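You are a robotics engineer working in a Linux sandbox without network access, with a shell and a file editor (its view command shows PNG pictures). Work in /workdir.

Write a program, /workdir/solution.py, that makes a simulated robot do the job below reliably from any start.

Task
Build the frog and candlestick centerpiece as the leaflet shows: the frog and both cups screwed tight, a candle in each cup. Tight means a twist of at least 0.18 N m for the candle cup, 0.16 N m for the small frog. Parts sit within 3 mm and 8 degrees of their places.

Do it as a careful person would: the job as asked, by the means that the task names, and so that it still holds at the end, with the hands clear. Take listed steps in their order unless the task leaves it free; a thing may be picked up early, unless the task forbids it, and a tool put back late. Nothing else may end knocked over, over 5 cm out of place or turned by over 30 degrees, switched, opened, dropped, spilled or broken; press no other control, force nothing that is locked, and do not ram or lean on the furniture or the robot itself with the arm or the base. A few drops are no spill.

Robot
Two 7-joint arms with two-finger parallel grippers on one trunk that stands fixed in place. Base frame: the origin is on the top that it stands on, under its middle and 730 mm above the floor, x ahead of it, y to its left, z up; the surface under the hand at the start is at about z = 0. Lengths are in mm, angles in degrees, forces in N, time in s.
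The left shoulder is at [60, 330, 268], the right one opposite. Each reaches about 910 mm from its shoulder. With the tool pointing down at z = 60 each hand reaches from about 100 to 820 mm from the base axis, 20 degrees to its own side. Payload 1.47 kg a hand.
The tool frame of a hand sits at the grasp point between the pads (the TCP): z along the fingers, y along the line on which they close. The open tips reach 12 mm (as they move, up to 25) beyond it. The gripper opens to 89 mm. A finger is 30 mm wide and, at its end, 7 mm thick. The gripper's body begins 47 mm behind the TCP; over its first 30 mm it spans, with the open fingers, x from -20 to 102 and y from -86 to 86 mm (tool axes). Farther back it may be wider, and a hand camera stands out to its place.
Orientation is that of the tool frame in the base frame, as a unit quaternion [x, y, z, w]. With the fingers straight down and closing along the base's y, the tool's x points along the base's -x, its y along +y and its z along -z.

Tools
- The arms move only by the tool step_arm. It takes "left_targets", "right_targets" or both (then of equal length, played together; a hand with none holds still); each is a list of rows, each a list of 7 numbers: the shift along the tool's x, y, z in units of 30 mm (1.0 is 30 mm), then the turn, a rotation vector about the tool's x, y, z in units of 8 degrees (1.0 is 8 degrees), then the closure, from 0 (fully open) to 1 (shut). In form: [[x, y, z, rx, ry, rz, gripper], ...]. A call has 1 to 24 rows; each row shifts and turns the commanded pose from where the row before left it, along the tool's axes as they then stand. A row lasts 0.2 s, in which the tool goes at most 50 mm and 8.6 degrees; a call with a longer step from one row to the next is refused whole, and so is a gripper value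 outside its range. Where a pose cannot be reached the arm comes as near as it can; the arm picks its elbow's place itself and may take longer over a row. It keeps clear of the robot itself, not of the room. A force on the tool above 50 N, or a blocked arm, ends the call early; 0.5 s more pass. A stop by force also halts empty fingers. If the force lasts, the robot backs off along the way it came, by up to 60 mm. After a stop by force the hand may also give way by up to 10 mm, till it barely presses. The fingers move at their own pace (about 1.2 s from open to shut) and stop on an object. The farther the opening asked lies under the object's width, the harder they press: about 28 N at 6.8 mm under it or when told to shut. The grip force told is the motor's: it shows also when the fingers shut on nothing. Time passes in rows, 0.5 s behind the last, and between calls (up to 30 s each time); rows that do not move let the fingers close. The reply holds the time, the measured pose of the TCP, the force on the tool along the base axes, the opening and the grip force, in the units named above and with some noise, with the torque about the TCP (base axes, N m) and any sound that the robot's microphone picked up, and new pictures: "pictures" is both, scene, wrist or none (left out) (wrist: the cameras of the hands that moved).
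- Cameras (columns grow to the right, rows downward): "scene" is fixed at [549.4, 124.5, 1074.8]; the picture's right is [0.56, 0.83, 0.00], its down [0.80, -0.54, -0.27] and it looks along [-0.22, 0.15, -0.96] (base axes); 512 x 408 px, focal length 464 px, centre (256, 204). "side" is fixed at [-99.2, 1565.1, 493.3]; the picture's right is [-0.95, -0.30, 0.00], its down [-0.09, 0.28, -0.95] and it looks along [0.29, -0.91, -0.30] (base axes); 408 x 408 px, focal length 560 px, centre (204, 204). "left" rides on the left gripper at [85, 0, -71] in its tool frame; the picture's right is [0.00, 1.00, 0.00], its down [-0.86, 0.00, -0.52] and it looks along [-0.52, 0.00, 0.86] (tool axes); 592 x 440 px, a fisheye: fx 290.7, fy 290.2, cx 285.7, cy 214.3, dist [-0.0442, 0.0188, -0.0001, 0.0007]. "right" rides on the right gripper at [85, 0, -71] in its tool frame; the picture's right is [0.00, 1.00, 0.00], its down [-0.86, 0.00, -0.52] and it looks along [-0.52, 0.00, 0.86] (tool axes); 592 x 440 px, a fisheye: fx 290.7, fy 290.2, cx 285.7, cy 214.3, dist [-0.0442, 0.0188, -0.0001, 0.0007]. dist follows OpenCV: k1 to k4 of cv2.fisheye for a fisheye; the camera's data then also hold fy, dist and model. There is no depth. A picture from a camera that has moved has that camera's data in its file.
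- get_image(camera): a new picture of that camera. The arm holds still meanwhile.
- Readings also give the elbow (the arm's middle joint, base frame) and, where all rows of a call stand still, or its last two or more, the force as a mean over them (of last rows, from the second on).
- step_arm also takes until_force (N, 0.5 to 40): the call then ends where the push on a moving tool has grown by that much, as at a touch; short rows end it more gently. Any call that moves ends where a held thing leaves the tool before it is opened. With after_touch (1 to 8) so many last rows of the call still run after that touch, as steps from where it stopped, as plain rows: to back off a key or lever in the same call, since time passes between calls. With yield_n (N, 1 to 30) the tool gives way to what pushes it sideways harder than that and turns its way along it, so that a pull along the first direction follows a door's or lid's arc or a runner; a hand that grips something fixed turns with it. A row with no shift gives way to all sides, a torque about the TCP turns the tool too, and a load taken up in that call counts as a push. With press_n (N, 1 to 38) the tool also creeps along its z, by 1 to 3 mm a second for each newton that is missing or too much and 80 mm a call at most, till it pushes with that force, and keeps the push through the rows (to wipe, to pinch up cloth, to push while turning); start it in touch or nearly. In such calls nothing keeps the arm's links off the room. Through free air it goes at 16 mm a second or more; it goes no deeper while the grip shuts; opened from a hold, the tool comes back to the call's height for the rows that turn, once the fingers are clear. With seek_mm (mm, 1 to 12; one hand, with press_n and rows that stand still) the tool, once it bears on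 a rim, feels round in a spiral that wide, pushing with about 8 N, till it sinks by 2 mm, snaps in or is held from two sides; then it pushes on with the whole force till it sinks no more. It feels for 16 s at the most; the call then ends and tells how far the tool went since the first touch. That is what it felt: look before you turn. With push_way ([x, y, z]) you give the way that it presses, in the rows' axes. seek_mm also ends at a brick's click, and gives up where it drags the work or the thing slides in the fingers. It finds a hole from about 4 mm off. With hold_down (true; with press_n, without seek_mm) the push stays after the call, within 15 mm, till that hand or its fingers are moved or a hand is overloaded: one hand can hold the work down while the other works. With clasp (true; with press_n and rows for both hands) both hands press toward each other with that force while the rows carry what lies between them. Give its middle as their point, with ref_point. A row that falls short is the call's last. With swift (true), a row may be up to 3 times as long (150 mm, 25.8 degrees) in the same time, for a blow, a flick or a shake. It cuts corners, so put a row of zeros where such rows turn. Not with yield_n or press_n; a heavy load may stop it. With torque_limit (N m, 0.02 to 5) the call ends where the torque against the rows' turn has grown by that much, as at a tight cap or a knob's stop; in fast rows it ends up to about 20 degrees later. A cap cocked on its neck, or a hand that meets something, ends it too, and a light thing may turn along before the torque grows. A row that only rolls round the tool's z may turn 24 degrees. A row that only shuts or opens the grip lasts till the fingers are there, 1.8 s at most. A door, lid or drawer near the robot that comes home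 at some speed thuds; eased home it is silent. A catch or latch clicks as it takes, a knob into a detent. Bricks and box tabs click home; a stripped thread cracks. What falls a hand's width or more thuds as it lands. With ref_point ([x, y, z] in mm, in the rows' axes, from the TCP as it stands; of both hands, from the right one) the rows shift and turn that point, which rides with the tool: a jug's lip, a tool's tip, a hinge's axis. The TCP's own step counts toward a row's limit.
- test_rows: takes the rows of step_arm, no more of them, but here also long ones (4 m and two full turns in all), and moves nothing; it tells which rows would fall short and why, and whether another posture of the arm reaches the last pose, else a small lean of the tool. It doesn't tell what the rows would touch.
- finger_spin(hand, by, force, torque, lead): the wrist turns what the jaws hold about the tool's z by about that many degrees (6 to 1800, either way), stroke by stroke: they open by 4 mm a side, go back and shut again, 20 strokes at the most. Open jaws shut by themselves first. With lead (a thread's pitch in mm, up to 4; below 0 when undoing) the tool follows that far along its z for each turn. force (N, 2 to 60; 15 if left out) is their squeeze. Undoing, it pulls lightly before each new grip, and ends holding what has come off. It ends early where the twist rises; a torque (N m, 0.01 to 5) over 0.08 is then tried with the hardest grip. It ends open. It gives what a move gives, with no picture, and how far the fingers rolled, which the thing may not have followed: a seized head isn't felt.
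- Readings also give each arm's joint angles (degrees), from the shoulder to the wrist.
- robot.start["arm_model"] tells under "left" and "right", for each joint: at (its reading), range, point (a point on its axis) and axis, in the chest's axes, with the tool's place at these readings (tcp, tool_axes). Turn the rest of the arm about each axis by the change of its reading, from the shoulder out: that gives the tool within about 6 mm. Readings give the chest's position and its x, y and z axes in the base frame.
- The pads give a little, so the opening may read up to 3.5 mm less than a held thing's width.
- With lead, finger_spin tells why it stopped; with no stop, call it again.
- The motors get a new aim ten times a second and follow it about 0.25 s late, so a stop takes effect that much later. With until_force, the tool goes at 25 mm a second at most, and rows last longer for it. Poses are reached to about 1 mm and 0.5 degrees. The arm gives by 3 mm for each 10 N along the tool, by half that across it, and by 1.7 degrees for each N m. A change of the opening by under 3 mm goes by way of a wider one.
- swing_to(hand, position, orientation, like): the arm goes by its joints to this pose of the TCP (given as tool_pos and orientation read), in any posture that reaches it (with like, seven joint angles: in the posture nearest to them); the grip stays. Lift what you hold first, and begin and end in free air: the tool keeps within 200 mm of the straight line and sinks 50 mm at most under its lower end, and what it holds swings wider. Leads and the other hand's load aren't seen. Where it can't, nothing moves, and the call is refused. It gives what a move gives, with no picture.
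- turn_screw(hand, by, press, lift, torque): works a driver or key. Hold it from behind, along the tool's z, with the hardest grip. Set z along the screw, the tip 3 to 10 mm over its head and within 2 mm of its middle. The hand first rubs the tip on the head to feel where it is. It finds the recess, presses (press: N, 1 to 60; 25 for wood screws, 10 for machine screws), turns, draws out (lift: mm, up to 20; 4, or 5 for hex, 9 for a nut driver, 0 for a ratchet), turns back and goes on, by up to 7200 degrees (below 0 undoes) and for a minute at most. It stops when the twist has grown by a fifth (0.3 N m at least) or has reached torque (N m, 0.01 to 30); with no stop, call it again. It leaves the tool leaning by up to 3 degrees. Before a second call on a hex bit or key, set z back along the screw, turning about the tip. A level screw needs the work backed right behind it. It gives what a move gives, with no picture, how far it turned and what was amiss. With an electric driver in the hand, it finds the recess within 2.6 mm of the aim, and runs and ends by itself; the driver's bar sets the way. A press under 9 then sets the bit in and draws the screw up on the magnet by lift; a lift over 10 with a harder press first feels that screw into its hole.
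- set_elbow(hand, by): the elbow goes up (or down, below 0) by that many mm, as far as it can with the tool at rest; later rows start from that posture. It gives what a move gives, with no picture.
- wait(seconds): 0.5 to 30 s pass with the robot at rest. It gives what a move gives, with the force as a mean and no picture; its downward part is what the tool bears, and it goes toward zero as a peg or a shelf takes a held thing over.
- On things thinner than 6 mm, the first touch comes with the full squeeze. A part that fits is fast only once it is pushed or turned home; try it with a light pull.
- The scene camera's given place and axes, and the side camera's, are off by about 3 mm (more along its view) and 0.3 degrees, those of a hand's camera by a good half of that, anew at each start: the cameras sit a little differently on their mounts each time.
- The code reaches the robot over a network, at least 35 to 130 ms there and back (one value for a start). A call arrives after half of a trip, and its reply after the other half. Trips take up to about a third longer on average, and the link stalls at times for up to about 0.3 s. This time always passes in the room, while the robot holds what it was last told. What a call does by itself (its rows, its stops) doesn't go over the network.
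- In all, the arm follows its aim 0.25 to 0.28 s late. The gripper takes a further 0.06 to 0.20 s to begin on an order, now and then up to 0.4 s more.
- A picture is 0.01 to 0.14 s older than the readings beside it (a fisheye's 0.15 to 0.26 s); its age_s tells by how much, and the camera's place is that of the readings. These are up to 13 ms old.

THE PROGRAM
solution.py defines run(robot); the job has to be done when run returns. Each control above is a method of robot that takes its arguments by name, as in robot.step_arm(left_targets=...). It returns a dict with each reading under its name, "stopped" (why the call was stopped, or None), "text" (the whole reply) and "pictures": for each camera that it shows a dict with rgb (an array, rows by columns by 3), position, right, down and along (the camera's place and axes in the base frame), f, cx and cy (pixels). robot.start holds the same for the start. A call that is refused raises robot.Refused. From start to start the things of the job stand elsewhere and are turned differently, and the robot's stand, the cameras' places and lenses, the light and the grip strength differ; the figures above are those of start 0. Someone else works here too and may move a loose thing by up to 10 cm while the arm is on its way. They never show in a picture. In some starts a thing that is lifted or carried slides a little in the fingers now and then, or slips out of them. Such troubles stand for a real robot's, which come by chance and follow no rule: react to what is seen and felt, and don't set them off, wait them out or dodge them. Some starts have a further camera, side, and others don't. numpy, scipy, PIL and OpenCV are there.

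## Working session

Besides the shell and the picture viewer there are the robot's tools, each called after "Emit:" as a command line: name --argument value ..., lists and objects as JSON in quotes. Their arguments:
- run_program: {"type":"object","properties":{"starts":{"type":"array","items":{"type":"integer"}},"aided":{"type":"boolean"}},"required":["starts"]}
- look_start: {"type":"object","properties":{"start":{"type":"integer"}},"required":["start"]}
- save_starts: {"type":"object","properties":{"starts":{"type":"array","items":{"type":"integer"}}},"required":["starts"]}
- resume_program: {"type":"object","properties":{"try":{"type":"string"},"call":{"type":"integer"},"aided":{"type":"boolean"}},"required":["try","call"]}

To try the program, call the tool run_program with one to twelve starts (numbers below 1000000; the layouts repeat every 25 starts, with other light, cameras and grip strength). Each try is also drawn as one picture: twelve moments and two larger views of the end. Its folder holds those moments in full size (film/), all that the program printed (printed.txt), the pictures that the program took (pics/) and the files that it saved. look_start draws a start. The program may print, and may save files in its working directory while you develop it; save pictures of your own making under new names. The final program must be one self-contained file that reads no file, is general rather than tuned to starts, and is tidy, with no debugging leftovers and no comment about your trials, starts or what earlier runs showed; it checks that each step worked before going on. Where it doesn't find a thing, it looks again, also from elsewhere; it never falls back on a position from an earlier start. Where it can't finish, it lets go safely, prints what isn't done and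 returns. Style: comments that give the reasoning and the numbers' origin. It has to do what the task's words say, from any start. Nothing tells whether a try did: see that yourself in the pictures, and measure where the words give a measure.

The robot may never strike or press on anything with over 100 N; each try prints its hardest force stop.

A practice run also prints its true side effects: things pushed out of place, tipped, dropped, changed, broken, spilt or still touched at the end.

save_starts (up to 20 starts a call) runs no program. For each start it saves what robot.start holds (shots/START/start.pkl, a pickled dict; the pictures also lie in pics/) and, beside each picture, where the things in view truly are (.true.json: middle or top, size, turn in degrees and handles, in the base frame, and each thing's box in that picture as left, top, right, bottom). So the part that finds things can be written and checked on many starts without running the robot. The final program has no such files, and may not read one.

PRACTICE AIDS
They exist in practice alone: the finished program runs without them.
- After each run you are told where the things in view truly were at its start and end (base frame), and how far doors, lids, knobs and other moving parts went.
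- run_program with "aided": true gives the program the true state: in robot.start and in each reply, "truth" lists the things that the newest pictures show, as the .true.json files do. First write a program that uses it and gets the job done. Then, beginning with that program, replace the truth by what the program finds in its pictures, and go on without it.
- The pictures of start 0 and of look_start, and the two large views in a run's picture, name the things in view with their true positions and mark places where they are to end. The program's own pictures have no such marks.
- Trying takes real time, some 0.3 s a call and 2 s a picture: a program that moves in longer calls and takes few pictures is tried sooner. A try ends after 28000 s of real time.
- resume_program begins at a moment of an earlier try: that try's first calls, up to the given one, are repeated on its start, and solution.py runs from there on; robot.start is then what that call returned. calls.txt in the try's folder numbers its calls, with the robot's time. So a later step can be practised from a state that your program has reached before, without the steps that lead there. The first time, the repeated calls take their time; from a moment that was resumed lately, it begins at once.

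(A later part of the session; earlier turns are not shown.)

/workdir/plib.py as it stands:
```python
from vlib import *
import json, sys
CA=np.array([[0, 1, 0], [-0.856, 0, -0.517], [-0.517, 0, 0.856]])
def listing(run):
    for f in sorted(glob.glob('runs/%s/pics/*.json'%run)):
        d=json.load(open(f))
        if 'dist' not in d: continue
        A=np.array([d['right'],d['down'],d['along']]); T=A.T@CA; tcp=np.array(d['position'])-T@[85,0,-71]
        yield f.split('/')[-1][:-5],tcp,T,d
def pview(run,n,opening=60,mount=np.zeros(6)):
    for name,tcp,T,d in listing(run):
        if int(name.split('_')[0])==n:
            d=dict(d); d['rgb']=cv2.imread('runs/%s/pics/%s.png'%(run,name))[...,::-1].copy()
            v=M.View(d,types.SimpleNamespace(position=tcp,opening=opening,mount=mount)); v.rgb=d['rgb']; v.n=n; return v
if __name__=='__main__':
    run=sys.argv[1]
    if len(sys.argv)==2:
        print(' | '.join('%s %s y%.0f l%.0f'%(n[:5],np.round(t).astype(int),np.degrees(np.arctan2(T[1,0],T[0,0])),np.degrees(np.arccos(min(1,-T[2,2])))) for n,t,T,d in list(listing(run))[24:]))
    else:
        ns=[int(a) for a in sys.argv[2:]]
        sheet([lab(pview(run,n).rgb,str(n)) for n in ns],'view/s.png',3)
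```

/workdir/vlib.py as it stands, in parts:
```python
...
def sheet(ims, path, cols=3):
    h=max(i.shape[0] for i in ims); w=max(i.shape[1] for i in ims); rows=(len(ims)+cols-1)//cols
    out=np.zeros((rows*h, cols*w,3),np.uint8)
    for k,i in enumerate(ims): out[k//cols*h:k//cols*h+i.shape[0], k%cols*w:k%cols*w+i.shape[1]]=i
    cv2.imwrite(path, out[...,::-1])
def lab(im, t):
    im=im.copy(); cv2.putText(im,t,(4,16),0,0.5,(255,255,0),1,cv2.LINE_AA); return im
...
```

Emit:
run_program --starts '[205,206,207,208,209,210,211,212,213,214,215,216]'

```text
start 205: the program ran to its end; ended at 1191 s after 680 calls; force stops 0; side effects: none; picture: runs/051_start205/film.png
truly, at the start (base frame, mm): three-rod base middle [361.0, 49.0, 90.0], turned -87.0 degrees; round foot middle [457.0, 410.0, 9.0], turned -6.0 degrees; ball bead middle [142.0, 157.0, 15.0], turned -102.0 degrees; vase spindle middle [256.0, 276.0, 26.0], turned -144.0 degrees; spacer ring middle [283.0, 402.0, 5.0], turned 180.0 degrees; spool spindle middle [355.0, 322.0, 15.0], turned -26.0 degrees; drip pan middle [56.0, -95.0, 6.0], turned 129.0 degrees; finial foot middle [118.0, -199.0, 9.0], turned 86.0 degrees; tapered stem middle [459.0, 243.0, 11.0], turned 15.0 degrees; finial collar middle [185.0, 283.0, 5.0], turned 157.0 degrees; finial ball middle [412.0, -254.0, 25.0], turned 149.0 degrees; round foot middle [575.0, -372.0, 9.0], turned -22.0 degrees; vase spindle middle [252.0, -201.0, 26.0], turned 121.0 degrees; ball bead middle [465.0, 14.0, 15.0], turned -132.0 degrees; drip pan middle [224.0, 61.0, 6.0], turned -23.0 degrees; short candle middle [320.0, -137.0, 44.0], turned 45.0 degrees
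truly, at the end (base frame, mm): three-rod base middle [355.0, 54.0, 90.0], turned -87.0 degrees; round foot middle [349.0, 160.0, 31.0], turned -49.0 degrees; ball bead middle [361.0, -50.0, 106.0], turned -89.0 degrees; vase spindle middle [362.0, -51.0, 66.0], turned -148.0 degrees; spacer ring middle [349.0, 158.0, 125.0], turned 132.0 degrees; spool spindle middle [349.0, 159.0, 145.0], turned -56.0 degrees; drip pan middle [361.0, -50.0, 126.0], turned 129.0 degrees; finial foot middle [355.0, 54.0, 30.0], turned 72.0 degrees; tapered stem middle [355.0, 54.0, 50.0], turned 16.0 degrees; finial collar middle [355.0, 54.0, 66.0], turned 146.0 degrees; finial ball middle [355.0, 54.0, 96.0], turned 166.0 degrees; round foot middle [361.0, -51.0, 31.0], turned 46.0 degrees; vase spindle middle [349.0, 159.0, 95.0], turned 161.0 degrees; ball bead middle [348.0, 159.0, 54.0], turned -133.0 degrees; drip pan middle [349.0, 158.0, 165.0], turned 4.0 degrees; short candle middle [362.0, -51.0, 189.0], turned 51.0 degrees
Done.

start 206: the program ran to its end; ended at 1466 s after 831 calls; force stops 0; side effects: none; picture: runs/051_start206/film.png
truly, at the start (base frame, mm): three-rod base middle [338.0, -423.0, 90.0], turned -90.0 degrees; round foot middle [465.0, -67.0, 9.0], turned -19.0 degrees; ball bead middle [508.0, -716.0, 15.0], turned 127.0 degrees; vase spindle middle [446.0, -209.0, 26.0], turned -130.0 degrees; spacer ring middle [254.0, -111.0, 5.0], turned 124.0 degrees; spool spindle middle [355.0, -146.0, 15.0], turned 43.0 degrees; drip pan middle [327.0, -707.0, 6.0], turned -38.0 degrees; finial foot middle [232.0, -800.0, 9.0], turned 4.0 degrees; tapered stem middle [105.0, -201.0, 11.0], turned -43.0 degrees; finial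 collar middle [240.0, -327.0, 5.0], turned -84.0 degrees; finial ball middle [75.0, -800.0, 25.0], turned -117.0 degrees; round foot middle [79.0, -590.0, 9.0], turned 51.0 degrees; vase spindle middle [448.0, -524.0, 26.0], turned -4.0 degrees; ball bead middle [69.0, -114.0, 15.0], turned 57.0 degrees; drip pan middle [231.0, -558.0, 6.0], turned -11.0 degrees; short candle middle [364.0, -632.0, 44.0], turned -106.0 degrees
truly, at the end (base frame, mm): three-rod base middle [331.0, -417.0, 90.0], turned -89.0 degrees; round foot middle [333.0, -522.0, 31.0], turned -93.0 degrees; ball bead middle [330.0, -312.0, 54.0], turned 154.0 degrees; vase spindle middle [330.0, -312.0, 95.0], turned -142.0 degrees; spacer ring middle [329.0, -313.0, 125.0], turned 80.0 degrees; spool spindle middle [330.0, -312.0, 145.0], turned 15.0 degrees; drip pan middle [329.0, -313.0, 165.0], turned 20.0 degrees; finial foot middle [331.0, -417.0, 30.0], turned 62.0 degrees; tapered stem middle [332.0, -417.0, 50.0], turned 177.0 degrees; finial collar middle [332.0, -417.0, 66.0], turned -153.0 degrees; finial ball middle [332.0, -417.0, 96.0], turned -49.0 degrees; round foot middle [329.0, -313.0, 31.0], turned 132.0 degrees; vase spindle middle [334.0, -522.0, 66.0], turned 25.0 degrees; ball bead middle [333.0, -522.0, 106.0], turned -23.0 degrees; drip pan middle [333.0, -522.0, 126.0], turned 7.0 degrees; short candle middle [334.0, -522.0, 189.0], turned -96.0 degrees
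tapered stem: stopped in row 4 (right hand): the held thing left the tool; the commanded pose is now the measured one
the tapered stem has slipped
Done.

start 207: the program ran to its end; ended at 1192 s after 646 calls; force stops 0; side effects: none; picture: runs/051_start207/film.png
truly, at the start (base frame, mm): three-rod base middle [350.0, 253.0, 90.0], turned -89.0 degrees; round foot middle [133.0, 493.0, 9.0], turned 165.0 degrees; ball bead middle [278.0, -21.0, 15.0], turned 103.0 degrees; vase spindle middle [464.0, 529.0, 26.0], turned -112.0 degrees; spacer ring middle [477.0, 337.0, 5.0], turned 63.0 degrees; spool spindle middle [137.0, 613.0, 15.0], turned -98.0 degrees; drip pan middle [508.0, -61.0, 6.0], turned -127.0 degrees; finial foot middle [193.0, 29.0, 9.0], turned -134.0 degrees; tapered stem middle [251.0, 370.0, 11.0], turned 146.0 degrees; finial collar middle [478.0, 424.0, 5.0], turned 54.0 degrees; finial ball middle [365.0, 40.0, 25.0], turned -107.0 degrees; round foot middle [97.0, -33.0, 9.0], turned -47.0 degrees; vase spindle middle [484.0, 183.0, 26.0], turned -177.0 degrees; ball bead middle [184.0, 254.0, 15.0], turned -60.0 degrees; drip pan middle [273.0, 516.0, 6.0], turned 113.0 degrees; short candle middle [74.0, -107.0, 44.0], turned -153.0 degrees
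truly, at the end (base frame, mm): three-rod base middle [342.0, 260.0, 90.0], turned -88.0 degrees; round foot middle [339.0, 365.0, 31.0], turned 103.0 degrees; ball bead middle [338.0, 365.0, 54.0], turned 172.0 degrees; vase spindle middle [339.0, 365.0, 95.0], turned -138.0 degrees; spacer ring middle [339.0, 364.0, 125.0], turned 108.0 degrees; spool spindle middle [339.0, 365.0, 145.0], turned -166.0 degrees; drip pan middle [346.0, 154.0, 126.0], turned -116.0 degrees; finial foot middle [342.0, 260.0, 30.0], turned -141.0 degrees; tapered stem middle [342.0, 260.0, 50.0], turned 109.0 degrees; finial collar middle [341.0, 260.0, 66.0], turned -3.0 degrees; finial ball middle [342.0, 259.0, 96.0], turned -78.0 degrees; round foot middle [345.0, 155.0, 31.0], turned -74.0 degrees; vase spindle middle [345.0, 156.0, 66.0], turned -154.0 degrees; ball bead middle [345.0, 155.0, 106.0], turned -60.0 degrees; drip pan middle [339.0, 364.0, 165.0], turned 79.0 degrees; short candle middle [338.0, 364.0, 228.0], turned -98.0 degrees
Done.

start 208: the program ran to its end; ended at 1244 s after 676 calls; force stops 0; side effects: none; picture: runs/051_start208/film.png
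truly, at the start (base frame, mm): three-rod base middle [343.0, -138.0, 90.0], turned -90.0 degrees; round foot middle [119.0, 199.0, 9.0], turned -124.0 degrees; ball bead middle [261.0, -444.0, 15.0], turned -134.0 degrees; vase spindle middle [204.0, -141.0, 26.0], turned -119.0 degrees; spacer ring middle [356.0, 118.0, 5.0], turned 81.0 degrees; spool spindle middle [234.0, 62.0, 15.0], turned 37.0 degrees; drip pan middle [236.0, -247.0, 6.0], turned -1.0 degrees; finial foot middle [199.0, -349.0, 9.0], turned -40.0 degrees; tapered stem middle [269.0, 168.0, 11.0], turned -133.0 degrees; finial collar middle [605.0, 144.0, 5.0], turned -152.0 degrees; finial ball middle [463.0, -481.0, 25.0], turned 13.0 degrees; round foot middle [72.0, -453.0, 9.0], turned 153.0 degrees; vase spindle middle [435.0, -6.0, 26.0], turned 165.0 degrees; ball bead middle [166.0, -59.0, 15.0], turned 107.0 degrees; drip pan middle [95.0, 53.0, 6.0], turned 142.0 degrees; short candle middle [347.0, -416.0, 44.0], turned 26.0 degrees
truly, at the end (base frame, mm): three-rod base middle [337.0, -142.0, 90.0], turned -90.0 degrees; round foot middle [337.0, -37.0, 31.0], turned -102.0 degrees; ball bead middle [338.0, -246.0, 106.0], turned -87.0 degrees; vase spindle middle [337.0, -37.0, 95.0], turned -114.0 degrees; spacer ring middle [337.0, -37.0, 125.0], turned 70.0 degrees; spool spindle middle [337.0, -37.0, 145.0], turned 41.0 degrees; drip pan middle [337.0, -37.0, 165.0], turned -30.0 degrees; finial foot middle [337.0, -141.0, 30.0], turned -2.0 degrees; tapered stem middle [337.0, -142.0, 50.0], turned -164.0 degrees; finial collar middle [337.0, -142.0, 66.0], turned 102.0 degrees; finial ball middle [338.0, -142.0, 96.0], turned 68.0 degrees; round foot middle [338.0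, -246.0, 31.0], turned -127.0 degrees; vase spindle middle [338.0, -247.0, 66.0], turned 146.0 degrees; ball bead middle [337.0, -37.0, 54.0], turned 132.0 degrees; drip pan middle [339.0, -247.0, 126.0], turned 96.0 degrees; short candle middle [338.0, -247.0, 189.0], turned 59.0 degrees
Done.

start 209: the program ran to its end; ended at 1165 s after 643 calls; force stops 0; side effects: none; picture: runs/051_start209/film.png
truly, at the start (base frame, mm): three-rod base middle [355.0, 2.0, 90.0], turned -85.0 degrees; round foot middle [142.0, 171.0, 9.0], turned -47.0 degrees; ball bead middle [474.0, -361.0, 15.0], turned -2.0 degrees; vase spindle middle [355.0, 211.0, 26.0], turned 25.0 degrees; spacer ring middle [65.0, 132.0, 5.0], turned -64.0 degrees; spool spindle middle [213.0, 138.0, 15.0], turned -163.0 degrees; drip pan middle [317.0, -361.0, 6.0], turned 31.0 degrees; finial foot middle [177.0, -380.0, 9.0], turned -108.0 degrees; tapered stem middle [210.0, 378.0, 11.0], turned -157.0 degrees; finial collar middle [192.0, 261.0, 5.0], turned -13.0 degrees; finial ball middle [45.0, -433.0, 25.0], turned 31.0 degrees; round foot middle [246.0, -125.0, 9.0], turned 23.0 degrees; vase spindle middle [321.0, -191.0, 26.0], turned 121.0 degrees; ball bead middle [104.0, -87.0, 15.0], turned -18.0 degrees; drip pan middle [96.0, 51.0, 6.0], turned -128.0 degrees; short candle middle [473.0, -299.0, 44.0], turned -33.0 degrees
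truly, at the end (base frame, mm): three-rod base middle [348.0, 4.0, 90.0], turned -86.0 degrees; round foot middle [356.0, -101.0, 31.0], turned -44.0 degrees; ball bead middle [357.0, -101.0, 106.0], turned 79.0 degrees; vase spindle middle [340.0, 109.0, 95.0], turned 13.0 degrees; spacer ring middle [340.0, 109.0, 125.0], turned -166.0 degrees; spool spindle middle [341.0, 109.0, 145.0], turned -179.0 degrees; drip pan middle [340.0, 108.0, 165.0], turned 94.0 degrees; finial foot middle [348.0, 4.0, 30.0], turned -33.0 degrees; tapered stem middle [349.0, 4.0, 50.0], turned 143.0 degrees; finial collar middle [348.0, 4.0, 66.0], turned -34.0 degrees; finial ball middle [348.0, 4.0, 96.0], turned 178.0 degrees; round foot middle [340.0, 108.0, 31.0], turned 54.0 degrees; vase spindle middle [356.0, -100.0, 66.0], turned 133.0 degrees; ball bead middle [340.0, 109.0, 54.0], turned -32.0 degrees; drip pan middle [357.0, -101.0, 126.0], turned -155.0 degrees; short candle middle [357.0, -101.0, 189.0], turned 0.0 degrees
Done.

start 210: the program ran to its end; ended at 1163 s after 663 calls; force stops 0; side effects: none; picture: runs/051_start210/film.png
truly, at the start (base frame, mm): three-rod base middle [339.0, -132.0, 90.0], turned -92.0 degrees; round foot middle [154.0, 160.0, 9.0], turned 64.0 degrees; ball bead middle [518.0, -561.0, 15.0], turned -119.0 degrees; vase spindle middle [237.0, -10.0, 26.0], turned -120.0 degrees; spacer ring middle [197.0, -169.0, 5.0], turned 29.0 degrees; spool spindle middle [425.0, -172.0, 15.0], turned -91.0 degrees; drip pan middle [228.0, -417.0, 6.0], turned -70.0 degrees; finial foot middle [187.0, -273.0, 9.0], turned 72.0 degrees; tapered stem middle [251.0, -86.0, 11.0], turned 81.0 degrees; finial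 collar middle [430.0, 170.0, 5.0], turned -62.0 degrees; finial ball middle [412.0, -448.0, 25.0], turned 82.0 degrees; round foot middle [84.0, -454.0, 9.0], turned -121.0 degrees; vase spindle middle [447.0, -265.0, 26.0], turned 39.0 degrees; ball bead middle [322.0, 192.0, 15.0], turned -44.0 degrees; drip pan middle [269.0, 110.0, 6.0], turned -5.0 degrees; short candle middle [297.0, -327.0, 44.0], turned -93.0 degrees
truly, at the end (base frame, mm): three-rod base middle [331.0, -137.0, 90.0], turned -93.0 degrees; round foot middle [336.0, -32.0, 31.0], turned 147.0 degrees; ball bead middle [326.0, -242.0, 106.0], turned -75.0 degrees; vase spindle middle [336.0, -32.0, 95.0], turned -107.0 degrees; spacer ring middle [336.0, -33.0, 125.0], turned 50.0 degrees; spool spindle middle [337.0, -33.0, 145.0], turned -101.0 degrees; drip pan middle [326.0, -243.0, 126.0], turned -16.0 degrees; finial foot middle [331.0, -137.0, 30.0], turned 51.0 degrees; tapered stem middle [331.0, -138.0, 50.0], turned 117.0 degrees; finial collar middle [331.0, -137.0, 66.0], turned -82.0 degrees; finial ball middle [330.0, -137.0, 96.0], turned 135.0 degrees; round foot middle [326.0, -242.0, 31.0], turned -6.0 degrees; vase spindle middle [326.0, -243.0, 66.0], turned 16.0 degrees; ball bead middle [336.0, -32.0, 54.0], turned -88.0 degrees; drip pan middle [336.0, -33.0, 165.0], turned -11.0 degrees; short candle middle [326.0, -242.0, 189.0], turned -85.0 degrees
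ball bead: the ball bead is not where it was
Done.

start 211: the program ran to its end; ended at 1159 s after 674 calls; force stops 0; side effects: none; picture: runs/051_start211/film.png
truly, at the start (base frame, mm): three-rod base middle [348.0, -315.0, 90.0], turned -89.0 degrees; round foot middle [144.0, -254.0, 9.0], turned 27.0 degrees; ball bead middle [172.0, -431.0, 15.0], turned 147.0 degrees; vase spindle middle [328.0, -111.0, 26.0], turned 136.0 degrees; spacer ring middle [176.0, -503.0, 5.0], turned -66.0 degrees; spool spindle middle [210.0, -127.0, 15.0], turned 109.0 degrees; drip pan middle [372.0, -618.0, 6.0], turned -9.0 degrees; finial foot middle [88.0, -485.0, 9.0], turned -12.0 degrees; tapered stem middle [110.0, -10.0, 11.0], turned -158.0 degrees; finial collar middle [235.0, -190.0, 5.0], turned -120.0 degrees; finial ball middle [457.0, -671.0, 25.0], turned -43.0 degrees; round foot middle [267.0, -632.0, 9.0], turned -88.0 degrees; vase spindle middle [180.0, -699.0, 26.0], turned 155.0 degrees; ball bead middle [437.0, -368.0, 15.0], turned -151.0 degrees; drip pan middle [247.0, -457.0, 6.0], turned -177.0 degrees; short candle middle [66.0, -752.0, 44.0], turned 9.0 degrees
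truly, at the end (base frame, mm): three-rod base middle [342.0, -314.0, 90.0], turned -89.0 degrees; round foot middle [344.0, -420.0, 31.0], turned -33.0 degrees; ball bead middle [345.0, -419.0, 106.0], turned 173.0 degrees; vase spindle middle [344.0, -418.0, 66.0], turned 86.0 degrees; spacer ring middle [341.0, -208.0, 125.0], turned 13.0 degrees; spool spindle middle [341.0, -208.0, 145.0], turned 79.0 degrees; drip pan middle [341.0, -209.0, 165.0], turned 57.0 degrees; finial foot middle [342.0, -313.0, 30.0], turned 69.0 degrees; tapered stem middle [342.0, -314.0, 50.0], turned -157.0 degrees; finial collar middle [343.0, -314.0, 66.0], turned -156.0 degrees; finial ball middle [343.0, -314.0, 96.0], turned 0.0 degrees; round foot middle [340.0, -209.0, 31.0], turned -12.0 degrees; vase spindle middle [340.0, -209.0, 95.0], turned -109.0 degrees; ball bead middle [341.0, -208.0, 54.0], turned -96.0 degrees; drip pan middle [344.0, -419.0, 126.0], turned -161.0 degrees; short candle middle [340.0, -209.0, 228.0], turned 122.0 degrees
Done.

start 212: the program ran to its end; ended at 1233 s after 670 calls; force stops 0; side effects: none; picture: runs/051_start212/film.png
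truly, at the start (base frame, mm): three-rod base middle [305.0, -178.0, 90.0], turned -88.0 degrees; round foot middle [112.0, -144.0, 9.0], turned 64.0 degrees; ball bead middle [397.0, -258.0, 15.0], turned 175.0 degrees; vase spindle middle [434.0, 56.0, 26.0], turned 13.0 degrees; spacer ring middle [275.0, 37.0, 5.0], turned -8.0 degrees; spool spindle middle [504.0, 81.0, 15.0], turned 37.0 degrees; drip pan middle [60.0, -546.0, 6.0], turned -165.0 degrees; finial foot middle [280.0, -560.0, 9.0], turned -9.0 degrees; tapered stem middle [58.0, 70.0, 11.0], turned 32.0 degrees; finial collar middle [182.0, -58.0, 5.0], turned 179.0 degrees; finial ball middle [511.0, -553.0, 25.0], turned -64.0 degrees; round foot middle [199.0, -225.0, 9.0], turned 134.0 degrees; vase spindle middle [381.0, -560.0, 26.0], turned -67.0 degrees; ball bead middle [405.0, -92.0, 15.0], turned -178.0 degrees; drip pan middle [171.0, -377.0, 6.0], turned 77.0 degrees; short candle middle [485.0, -667.0, 44.0], turned 105.0 degrees
truly, at the end (base frame, mm): three-rod base middle [300.0, -179.0, 90.0], turned -89.0 degrees; round foot middle [300.0, -75.0, 31.0], turned 33.0 degrees; ball bead middle [300.0, -75.0, 54.0], turned -147.0 degrees; vase spindle middle [299.0, -75.0, 95.0], turned 10.0 degrees; spacer ring middle [299.0, -75.0, 125.0], turned -145.0 degrees; spool spindle middle [299.0, -74.0, 145.0], turned 6.0 degrees; drip pan middle [299.0, -75.0, 165.0], turned -29.0 degrees; finial foot middle [301.0, -179.0, 30.0], turned 79.0 degrees; tapered stem middle [301.0, -179.0, 50.0], turned -5.0 degrees; finial collar middle [301.0, -180.0, 66.0], turned 144.0 degrees; finial ball middle [300.0, -179.0, 96.0], turned -4.0 degrees; round foot middle [302.0, -284.0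, 31.0], turned 94.0 degrees; vase spindle middle [303.0, -285.0, 66.0], turned 1.0 degrees; ball bead middle [303.0, -284.0, 106.0], turned 157.0 degrees; drip pan middle [302.0, -285.0, 126.0], turned 110.0 degrees; short candle middle [299.0, -75.0, 228.0], turned -170.0 degrees
the spacer ring has slipped
Done.

start 213: the program ran to its end; ended at 1201 s after 652 calls; force stops 0; side effects: none; picture: runs/051_start213/film.png
truly, at the start (base frame, mm): three-rod base middle [361.0, 116.0, 90.0], turned -95.0 degrees; round foot middle [120.0, 208.0, 9.0], turned 50.0 degrees; ball bead middle [462.0, -245.0, 15.0], turned 123.0 degrees; vase spindle middle [247.0, 231.0, 26.0], turned -31.0 degrees; spacer ring middle [481.0, 82.0, 5.0], turned 177.0 degrees; spool spindle middle [358.0, 306.0, 15.0], turned 39.0 degrees; drip pan middle [310.0, -140.0, 6.0], turned 149.0 degrees; finial foot middle [213.0, -169.0, 9.0], turned -84.0 degrees; tapered stem middle [454.0, 323.0, 11.0], turned -48.0 degrees; finial collar middle [319.0, 445.0, 5.0], turned -122.0 degrees; finial ball middle [489.0, -146.0, 25.0], turned 52.0 degrees; round foot middle [80.0, -228.0, 9.0], turned -106.0 degrees; vase spindle middle [259.0, 139.0, 26.0], turned -7.0 degrees; ball bead middle [240.0, 372.0, 15.0], turned 171.0 degrees; drip pan middle [60.0, -98.0, 6.0], turned -103.0 degrees; short candle middle [191.0, -277.0, 44.0], turned 150.0 degrees
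truly, at the end (base frame, mm): three-rod base middle [354.0, 119.0, 90.0], turned -96.0 degrees; round foot middle [366.0, 224.0, 31.0], turned 75.0 degrees; ball bead middle [365.0, 223.0, 54.0], turned 153.0 degrees; vase spindle middle [365.0, 224.0, 95.0], turned -25.0 degrees; spacer ring middle [366.0, 223.0, 125.0], turned -43.0 degrees; spool spindle middle [366.0, 224.0, 145.0], turned -47.0 degrees; drip pan middle [366.0, 224.0, 165.0], turned -168.0 degrees; finial foot middle [355.0, 119.0, 30.0], turned -74.0 degrees; tapered stem middle [354.0, 119.0, 50.0], turned -84.0 degrees; finial collar middle [354.0, 119.0, 66.0], turned 178.0 degrees; finial ball middle [354.0, 119.0, 96.0], turned 64.0 degrees; round foot middle [344.0, 15.0, 31.0], turned 162.0 degrees; vase spindle middle [344.0, 15.0, 66.0], turned -14.0 degrees; ball bead middle [343.0, 15.0, 106.0], turned 101.0 degrees; drip pan middle [344.0, 15.0, 126.0], turned -101.0 degrees; short candle middle [365.0, 224.0, 228.0], turned 89.0 degrees
Done.

start 214: the program ran to its end; ended at 1206 s after 656 calls; force stops 0; side effects: none; picture: runs/051_start214/film.png
truly, at the start (base frame, mm): three-rod base middle [361.0, 68.0, 90.0], turned -80.0 degrees; round foot middle [517.0, 393.0, 9.0], turned -154.0 degrees; ball bead middle [452.0, -133.0, 15.0], turned 67.0 degrees; vase spindle middle [222.0, 347.0, 26.0], turned 104.0 degrees; spacer ring middle [186.0, 275.0, 5.0], turned 64.0 degrees; spool spindle middle [406.0, 266.0, 15.0], turned 172.0 degrees; drip pan middle [180.0, -148.0, 6.0], turned -56.0 degrees; finial foot middle [186.0, -34.0, 9.0], turned 2.0 degrees; tapered stem middle [177.0, 185.0, 11.0], turned 73.0 degrees; finial collar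 middle [428.0, 342.0, 5.0], turned -47.0 degrees; finial ball middle [541.0, -367.0, 25.0], turned 105.0 degrees; round foot middle [81.0, -207.0, 9.0], turned -22.0 degrees; vase spindle middle [543.0, -208.0, 26.0], turned -132.0 degrees; ball bead middle [329.0, -155.0, 15.0], turned -15.0 degrees; drip pan middle [232.0, -249.0, 6.0], turned 42.0 degrees; short candle middle [372.0, -207.0, 44.0], turned -14.0 degrees
truly, at the end (base frame, mm): three-rod base middle [358.0, 65.0, 90.0], turned -80.0 degrees; round foot middle [340.0, 169.0, 31.0], turned 163.0 degrees; ball bead middle [339.0, 169.0, 54.0], turned 90.0 degrees; vase spindle middle [375.0, -38.0, 66.0], turned 56.0 degrees; spacer ring middle [340.0, 168.0, 125.0], turned 69.0 degrees; spool spindle middle [340.0, 168.0, 145.0], turned 152.0 degrees; drip pan middle [339.0, 168.0, 165.0], turned -10.0 degrees; finial foot middle [358.0, 66.0, 30.0], turned -10.0 degrees; tapered stem middle [358.0, 65.0, 50.0], turned 83.0 degrees; finial collar middle [358.0, 65.0, 66.0], turned -89.0 degrees; finial ball middle [358.0, 65.0, 96.0], turned 162.0 degrees; round foot middle [375.0, -38.0, 31.0], turned -50.0 degrees; vase spindle middle [340.0, 168.0, 95.0], turned -83.0 degrees; ball bead middle [375.0, -38.0, 106.0], turned 9.0 degrees; drip pan middle [375.0, -38.0, 126.0], turned 59.0 degrees; short candle middle [376.0, -38.0, 189.0], turned 8.0 degrees
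Done.

start 215: the program ran to its end; ended at 1287 s after 720 calls; force stops 0; side effects: none; picture: runs/051_start215/film.png
truly, at the start (base frame, mm): three-rod base middle [334.0, 263.0, 90.0], turned -89.0 degrees; round foot middle [153.0, 447.0, 9.0], turned 103.0 degrees; ball bead middle [424.0, 159.0, 15.0], turned 92.0 degrees; vase spindle middle [453.0, 264.0, 26.0], turned 160.0 degrees; spacer ring middle [281.0, -64.0, 5.0], turned 32.0 degrees; spool spindle middle [399.0, 460.0, 15.0], turned 29.0 degrees; drip pan middle [477.0, -247.0, 6.0], turned -177.0 degrees; finial foot middle [417.0, 10.0, 9.0], turned 9.0 degrees; tapered stem middle [464.0, 351.0, 11.0], turned -116.0 degrees; finial collar middle [181.0, 258.0, 5.0], turned -42.0 degrees; finial ball middle [185.0, -21.0, 25.0], turned 113.0 degrees; round foot middle [167.0, -176.0, 9.0], turned 136.0 degrees; vase spindle middle [38.0, -116.0, 26.0], turned 100.0 degrees; ball bead middle [220.0, 95.0, 15.0], turned -86.0 degrees; drip pan middle [379.0, -134.0, 6.0], turned -116.0 degrees; short candle middle [285.0, -148.0, 44.0], turned 54.0 degrees
truly, at the end (base frame, mm): three-rod base middle [327.0, 267.0, 90.0], turned -88.0 degrees; round foot middle [324.0, 372.0, 31.0], turned 127.0 degrees; ball bead middle [329.0, 162.0, 106.0], turned 118.0 degrees; vase spindle middle [323.0, 372.0, 95.0], turned -155.0 degrees; spacer ring middle [324.0, 373.0, 125.0], turned -121.0 degrees; spool spindle middle [324.0, 372.0, 145.0], turned 17.0 degrees; drip pan middle [323.0, 372.0, 165.0], turned -114.0 degrees; finial foot middle [327.0, 267.0, 30.0], turned 33.0 degrees; tapered stem middle [327.0, 267.0, 50.0], turned -139.0 degrees; finial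 collar middle [327.0, 267.0, 66.0], turned -25.0 degrees; finial ball middle [326.0, 267.0, 96.0], turned 170.0 degrees; round foot middle [330.0, 162.0, 31.0], turned 125.0 degrees; vase spindle middle [329.0, 163.0, 66.0], turned -1.0 degrees; ball bead middle [324.0, 371.0, 54.0], turned -28.0 degrees; drip pan middle [330.0, 161.0, 126.0], turned -86.0 degrees; short candle middle [329.0, 162.0, 189.0], turned 87.0 degrees
round foot: the round foot is not where it was
spacer ring: stopped in row 5 (left hand): the held thing left the tool; the commanded pose is now the measured one
the spacer ring has slipped
Done.

start 216: the program ran to its end; ended at 1274 s after 696 calls; force stops 0; side effects: none; picture: runs/051_start216/film.png
truly, at the start (base frame, mm): three-rod base middle [358.0, 119.0, 90.0], turned -86.0 degrees; round foot middle [121.0, 517.0, 9.0], turned 14.0 degrees; ball bead middle [518.0, -260.0, 15.0], turned -176.0 degrees; vase spindle middle [432.0, 421.0, 26.0], turned 125.0 degrees; spacer ring middle [207.0, 144.0, 5.0], turned 119.0 degrees; spool spindle middle [251.0, 348.0, 15.0], turned -89.0 degrees; drip pan middle [360.0, -131.0, 6.0], turned 98.0 degrees; finial foot middle [246.0, 68.0, 9.0], turned 110.0 degrees; tapered stem middle [260.0, 267.0, 11.0], turned -5.0 degrees; finial collar middle [226.0, 469.0, 5.0], turned 169.0 degrees; finial ball middle [149.0, -166.0, 25.0], turned -97.0 degrees; round foot middle [114.0, -27.0, 9.0], turned -170.0 degrees; vase spindle middle [523.0, -109.0, 26.0], turned -48.0 degrees; ball bead middle [398.0, 565.0, 15.0], turned 62.0 degrees; drip pan middle [109.0, 104.0, 6.0], turned -122.0 degrees; short candle middle [388.0, -66.0, 44.0], turned -34.0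 degrees
truly, at the end (base frame, mm): three-rod base middle [351.0, 120.0, 90.0], turned -86.0 degrees; round foot middle [343.0, 225.0, 31.0], turned -66.0 degrees; ball bead middle [358.0, 15.0, 106.0], turned -136.0 degrees; vase spindle middle [343.0, 226.0, 95.0], turned 91.0 degrees; spacer ring middle [343.0, 224.0, 125.0], turned 151.0 degrees; spool spindle middle [343.0, 224.0, 145.0], turned -115.0 degrees; drip pan middle [344.0, 225.0, 165.0], turned 135.0 degrees; finial foot middle [351.0, 120.0, 30.0], turned 102.0 degrees; tapered stem middle [350.0, 120.0, 50.0], turned 23.0 degrees; finial collar middle [352.0, 120.0, 66.0], turned 93.0 degrees; finial ball middle [350.0, 120.0, 96.0], turned -102.0 degrees; round foot middle [358.0, 16.0, 31.0], turned 177.0 degrees; vase spindle middle [359.0, 16.0, 66.0], turned -18.0 degrees; ball bead middle [344.0, 225.0, 54.0], turned 23.0 degrees; drip pan middle [359.0, 16.0, 126.0], turned -137.0 degrees; short candle middle [358.0, 16.0, 189.0], turned -40.0 degrees
frog: the frog is not where it was
Done.
```

```bash
cd /workdir && cat t_end.py && python3 t_end.py 051 && ls -t view | head -3
```

```text
from vlib import *
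import sys
ims=[]
for d in sorted(glob.glob('runs/%s_*'%sys.argv[1]), key=lambda d:int(d.split('start')[1])):
    im=cv2.imread(sorted(glob.glob(d+'/film/*'))[-1])[...,::-1]
    g=cv2.GaussianBlur(im.astype(np.float32),(0,0),1.5); m=((g[...,1]>1.25*g[...,0])&(g[...,1]>1.4*g[...,2])).astype(np.uint8)
    dark=cv2.blur((g.max(2)<70).astype(np.float32),(61,61)); s=cv2.blur(m.astype(np.float32),(15,15))*(dark+0.02)
    y,x=np.unravel_index(s.argmax(),s.shape); P=np.pad(im,((70,70),(70,70),(0,0)))[y:y+140,x:x+140]
    ims.append(lab(cv2.resize(P,None,fx=3,fy=3,interpolation=cv2.INTER_CUBIC),d[5:]))
sheet(ims,'view/s.png',4)
s.png
s2.png
a.png
```

View /workdir/view/s.png

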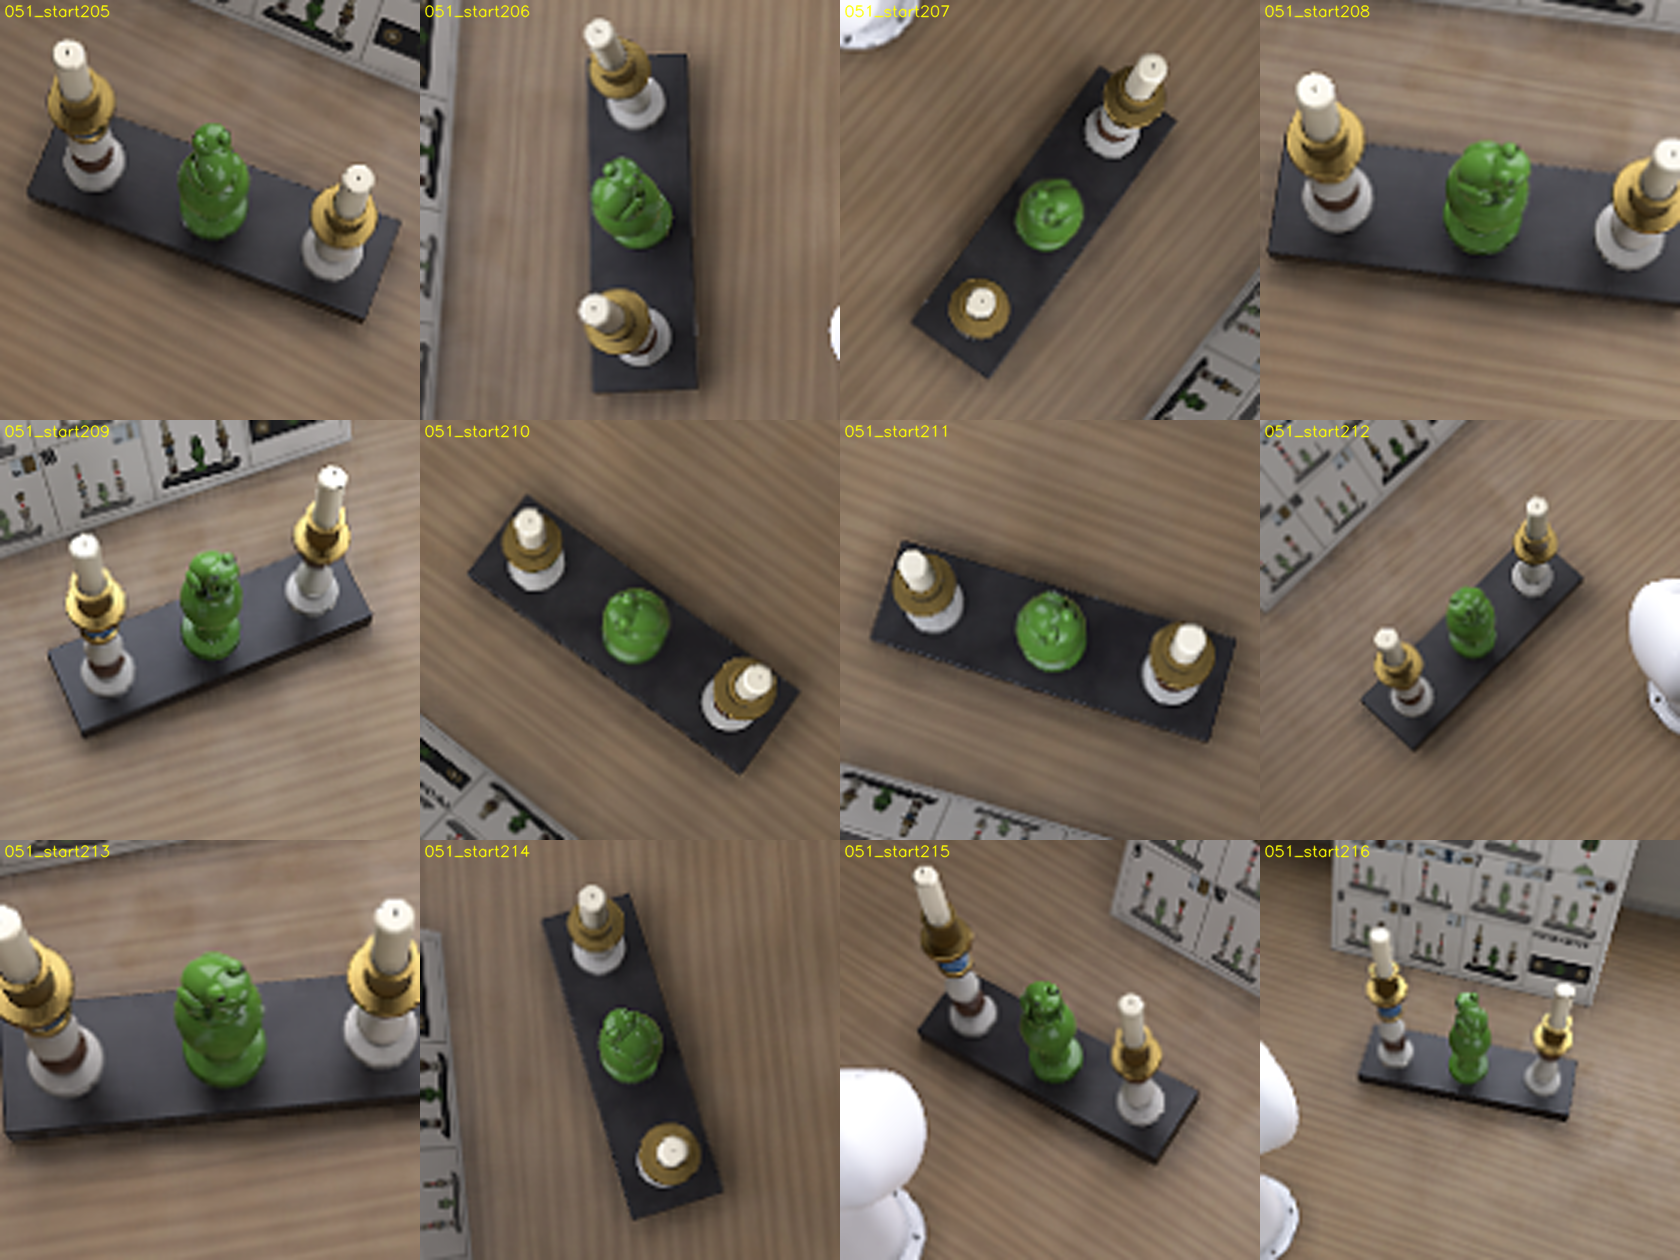

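View /workdir/runs/051_start206/film.png

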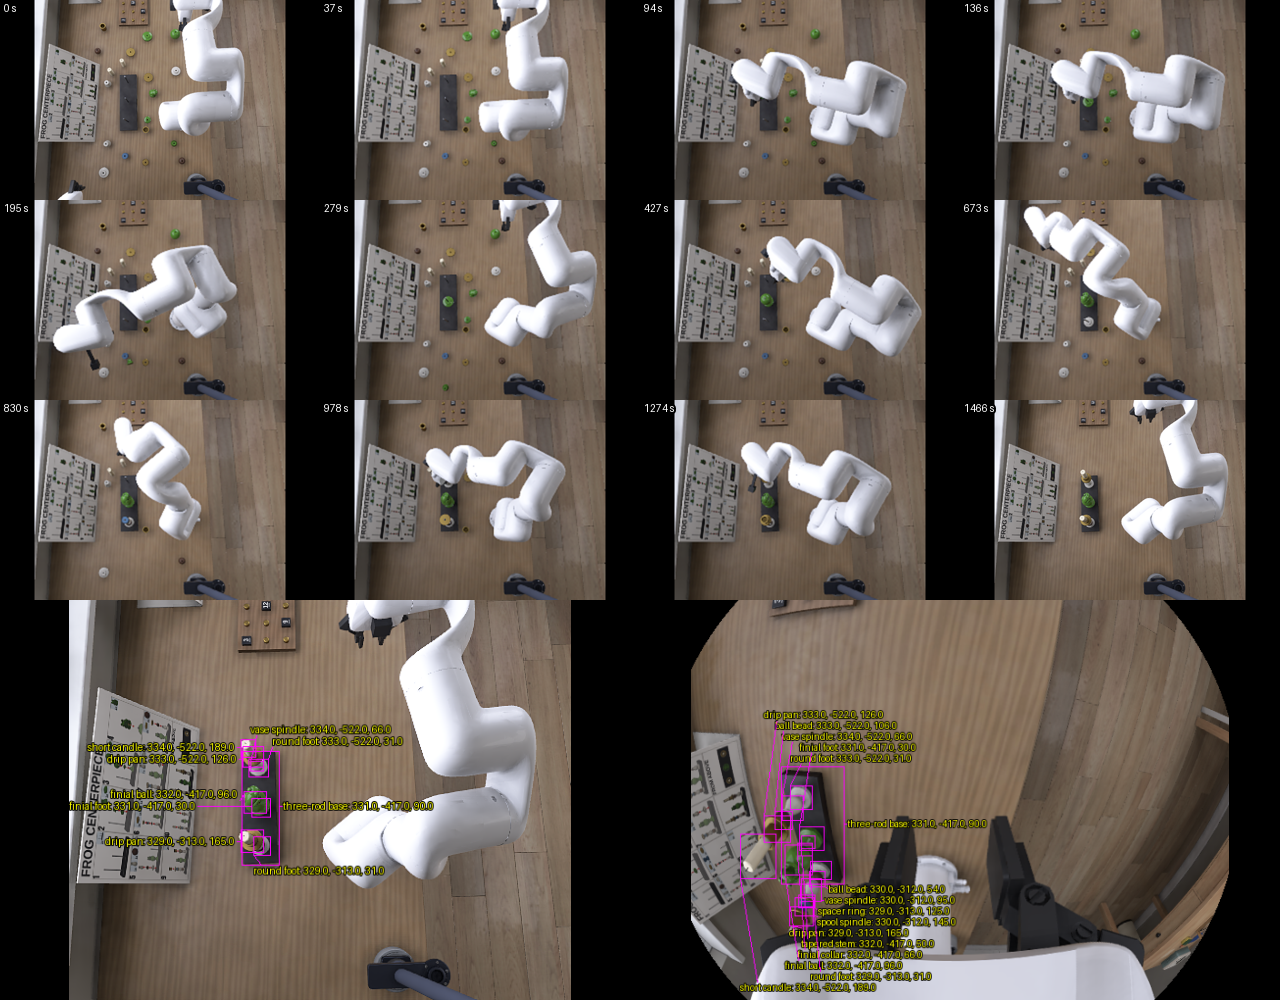

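```bash
cd /workdir && python3 plib.py 051_start206 | tr '|' '\n' | head -48 | tr '\n' '|'; echo; python3 plib.py 051_start205 | tr '|' '\n' | head -12 | tr '\n' '|'; echo; md5sum solution.py; cat src/p*.py | md5sum
```

```text
064_r [ 231 -801   78] y-70 l1 | 071_r [ 231 -799   23] y-70 l0 | 081_r [ 336 -424  214] y-19 l0 | 088_r [ 338 -423  157] y-19 l0 | 094_r [ 336 -423  212] y-19 l0 | 101_r [ 106 -191   91] y71 l15 | 108_r [ 104 -204   41] y72 l15 | 122_r [ 326 -419  270] y-118 l0 | 125_r [ 325 -419  270] y-19 l0 | 127_r [ 326 -419  270] y81 l1 | 131_l [ 60 710 288] y-180 l1 | 133_l [275 642 288] y145 l0 | 135_l [416 459 289] y110 l1 | 138_l [424 232 290] y75 l1 | 140_l [304  40 287] y40 l1 | 142_l [303  39 288] y-50 l0 | 145_l [303  39 288] y-140 l0 | 147_l [426 231 290] y-105 l1 | 149_l [416 459 288] y-70 l0 | 151_l [275 642 289] y-35 l0 | 154_l [ 59 709 291] y-0 l0 | 157_r [  60 -709  291] y-0 l0 | 159_r [ 279 -639  293] y35 l0 | 161_r [ 419 -463  291] y70 l0 | 164_r [ 428 -231  292] y105 l0 | 166_r [306 -41 289] y140 l1 | 168_r [305 -38 289] y50 l1 | 170_r [306 -38 289] y-40 l0 | 173_r [ 427 -231  289] y-75 l0 | 175_r [ 415 -461  292] y-110 l0 | 177_r [ 276 -642  291] y-145 l1 | 179_r [  61 -709  292] y180 l0 | 187_l [ 331 -109   90] y-68 l0 | 193_l [ 328 -109   30] y-68 l0 | 210_l [319  42 268] y-148 l0 | 212_l [318  43 268] y-48 l0 | 214_l [319  43 269] y52 l0 | 221_r [357   6  86] y49 l0 | 228_r [356   9  38] y49 l0 | 238_r [ 341 -423  223] y42 l0 | 245_r [ 338 -423  169] y42 l0 | 250_r [ 338 -422  226] y42 l0 | 256_r [ 241 -324   76] y51 l10 | 260_r [ 236 -331   29] y51 l10 | 268_r [ 333 -423  216] y-19 l10 | 275_r [ 335 -422  161] y-19 l10 | 280_r [ 334 -422  217] y-18 l10 | 287_r [  72 -801  111] y-88 l0 |
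071_r [ 119 -191   80] y67 l15 | 076_r [ 117 -202   26] y66 l15 | 087_r [358  47 215] y52 l15 | 094_r [360  47 158] y52 l15 | 100_r [361  47 216] y52 l15 | 106_r [461 244  87] y55 l0 | 110_r [461 243  38] y55 l0 | 119_r [364  49 227] y52 l0 | 126_r [362  49 171] y52 l0 | 132_r [362  49 228] y52 l0 | 141_l [200 272  76] y-30 l20 | 145_l [185 281  29] y-30 l20 |
524e106609e4bd6774b7e4de35ea1e01  solution.py
524e106609e4bd6774b7e4de35ea1e01  -
```

```bash
cd /workdir && python3 - <<'E'
from plib import *
ims=[lab(pview('051_start206',n).rgb,'206 (after the fall) %d'%n) for n in (221,250)]+[lab(pview('051_start205',n).rgb,'205 (undisturbed) %d'%n) for n in (106,132)]
sheet(ims,'view/s.png',2)
E
```

```text
(no output)
```

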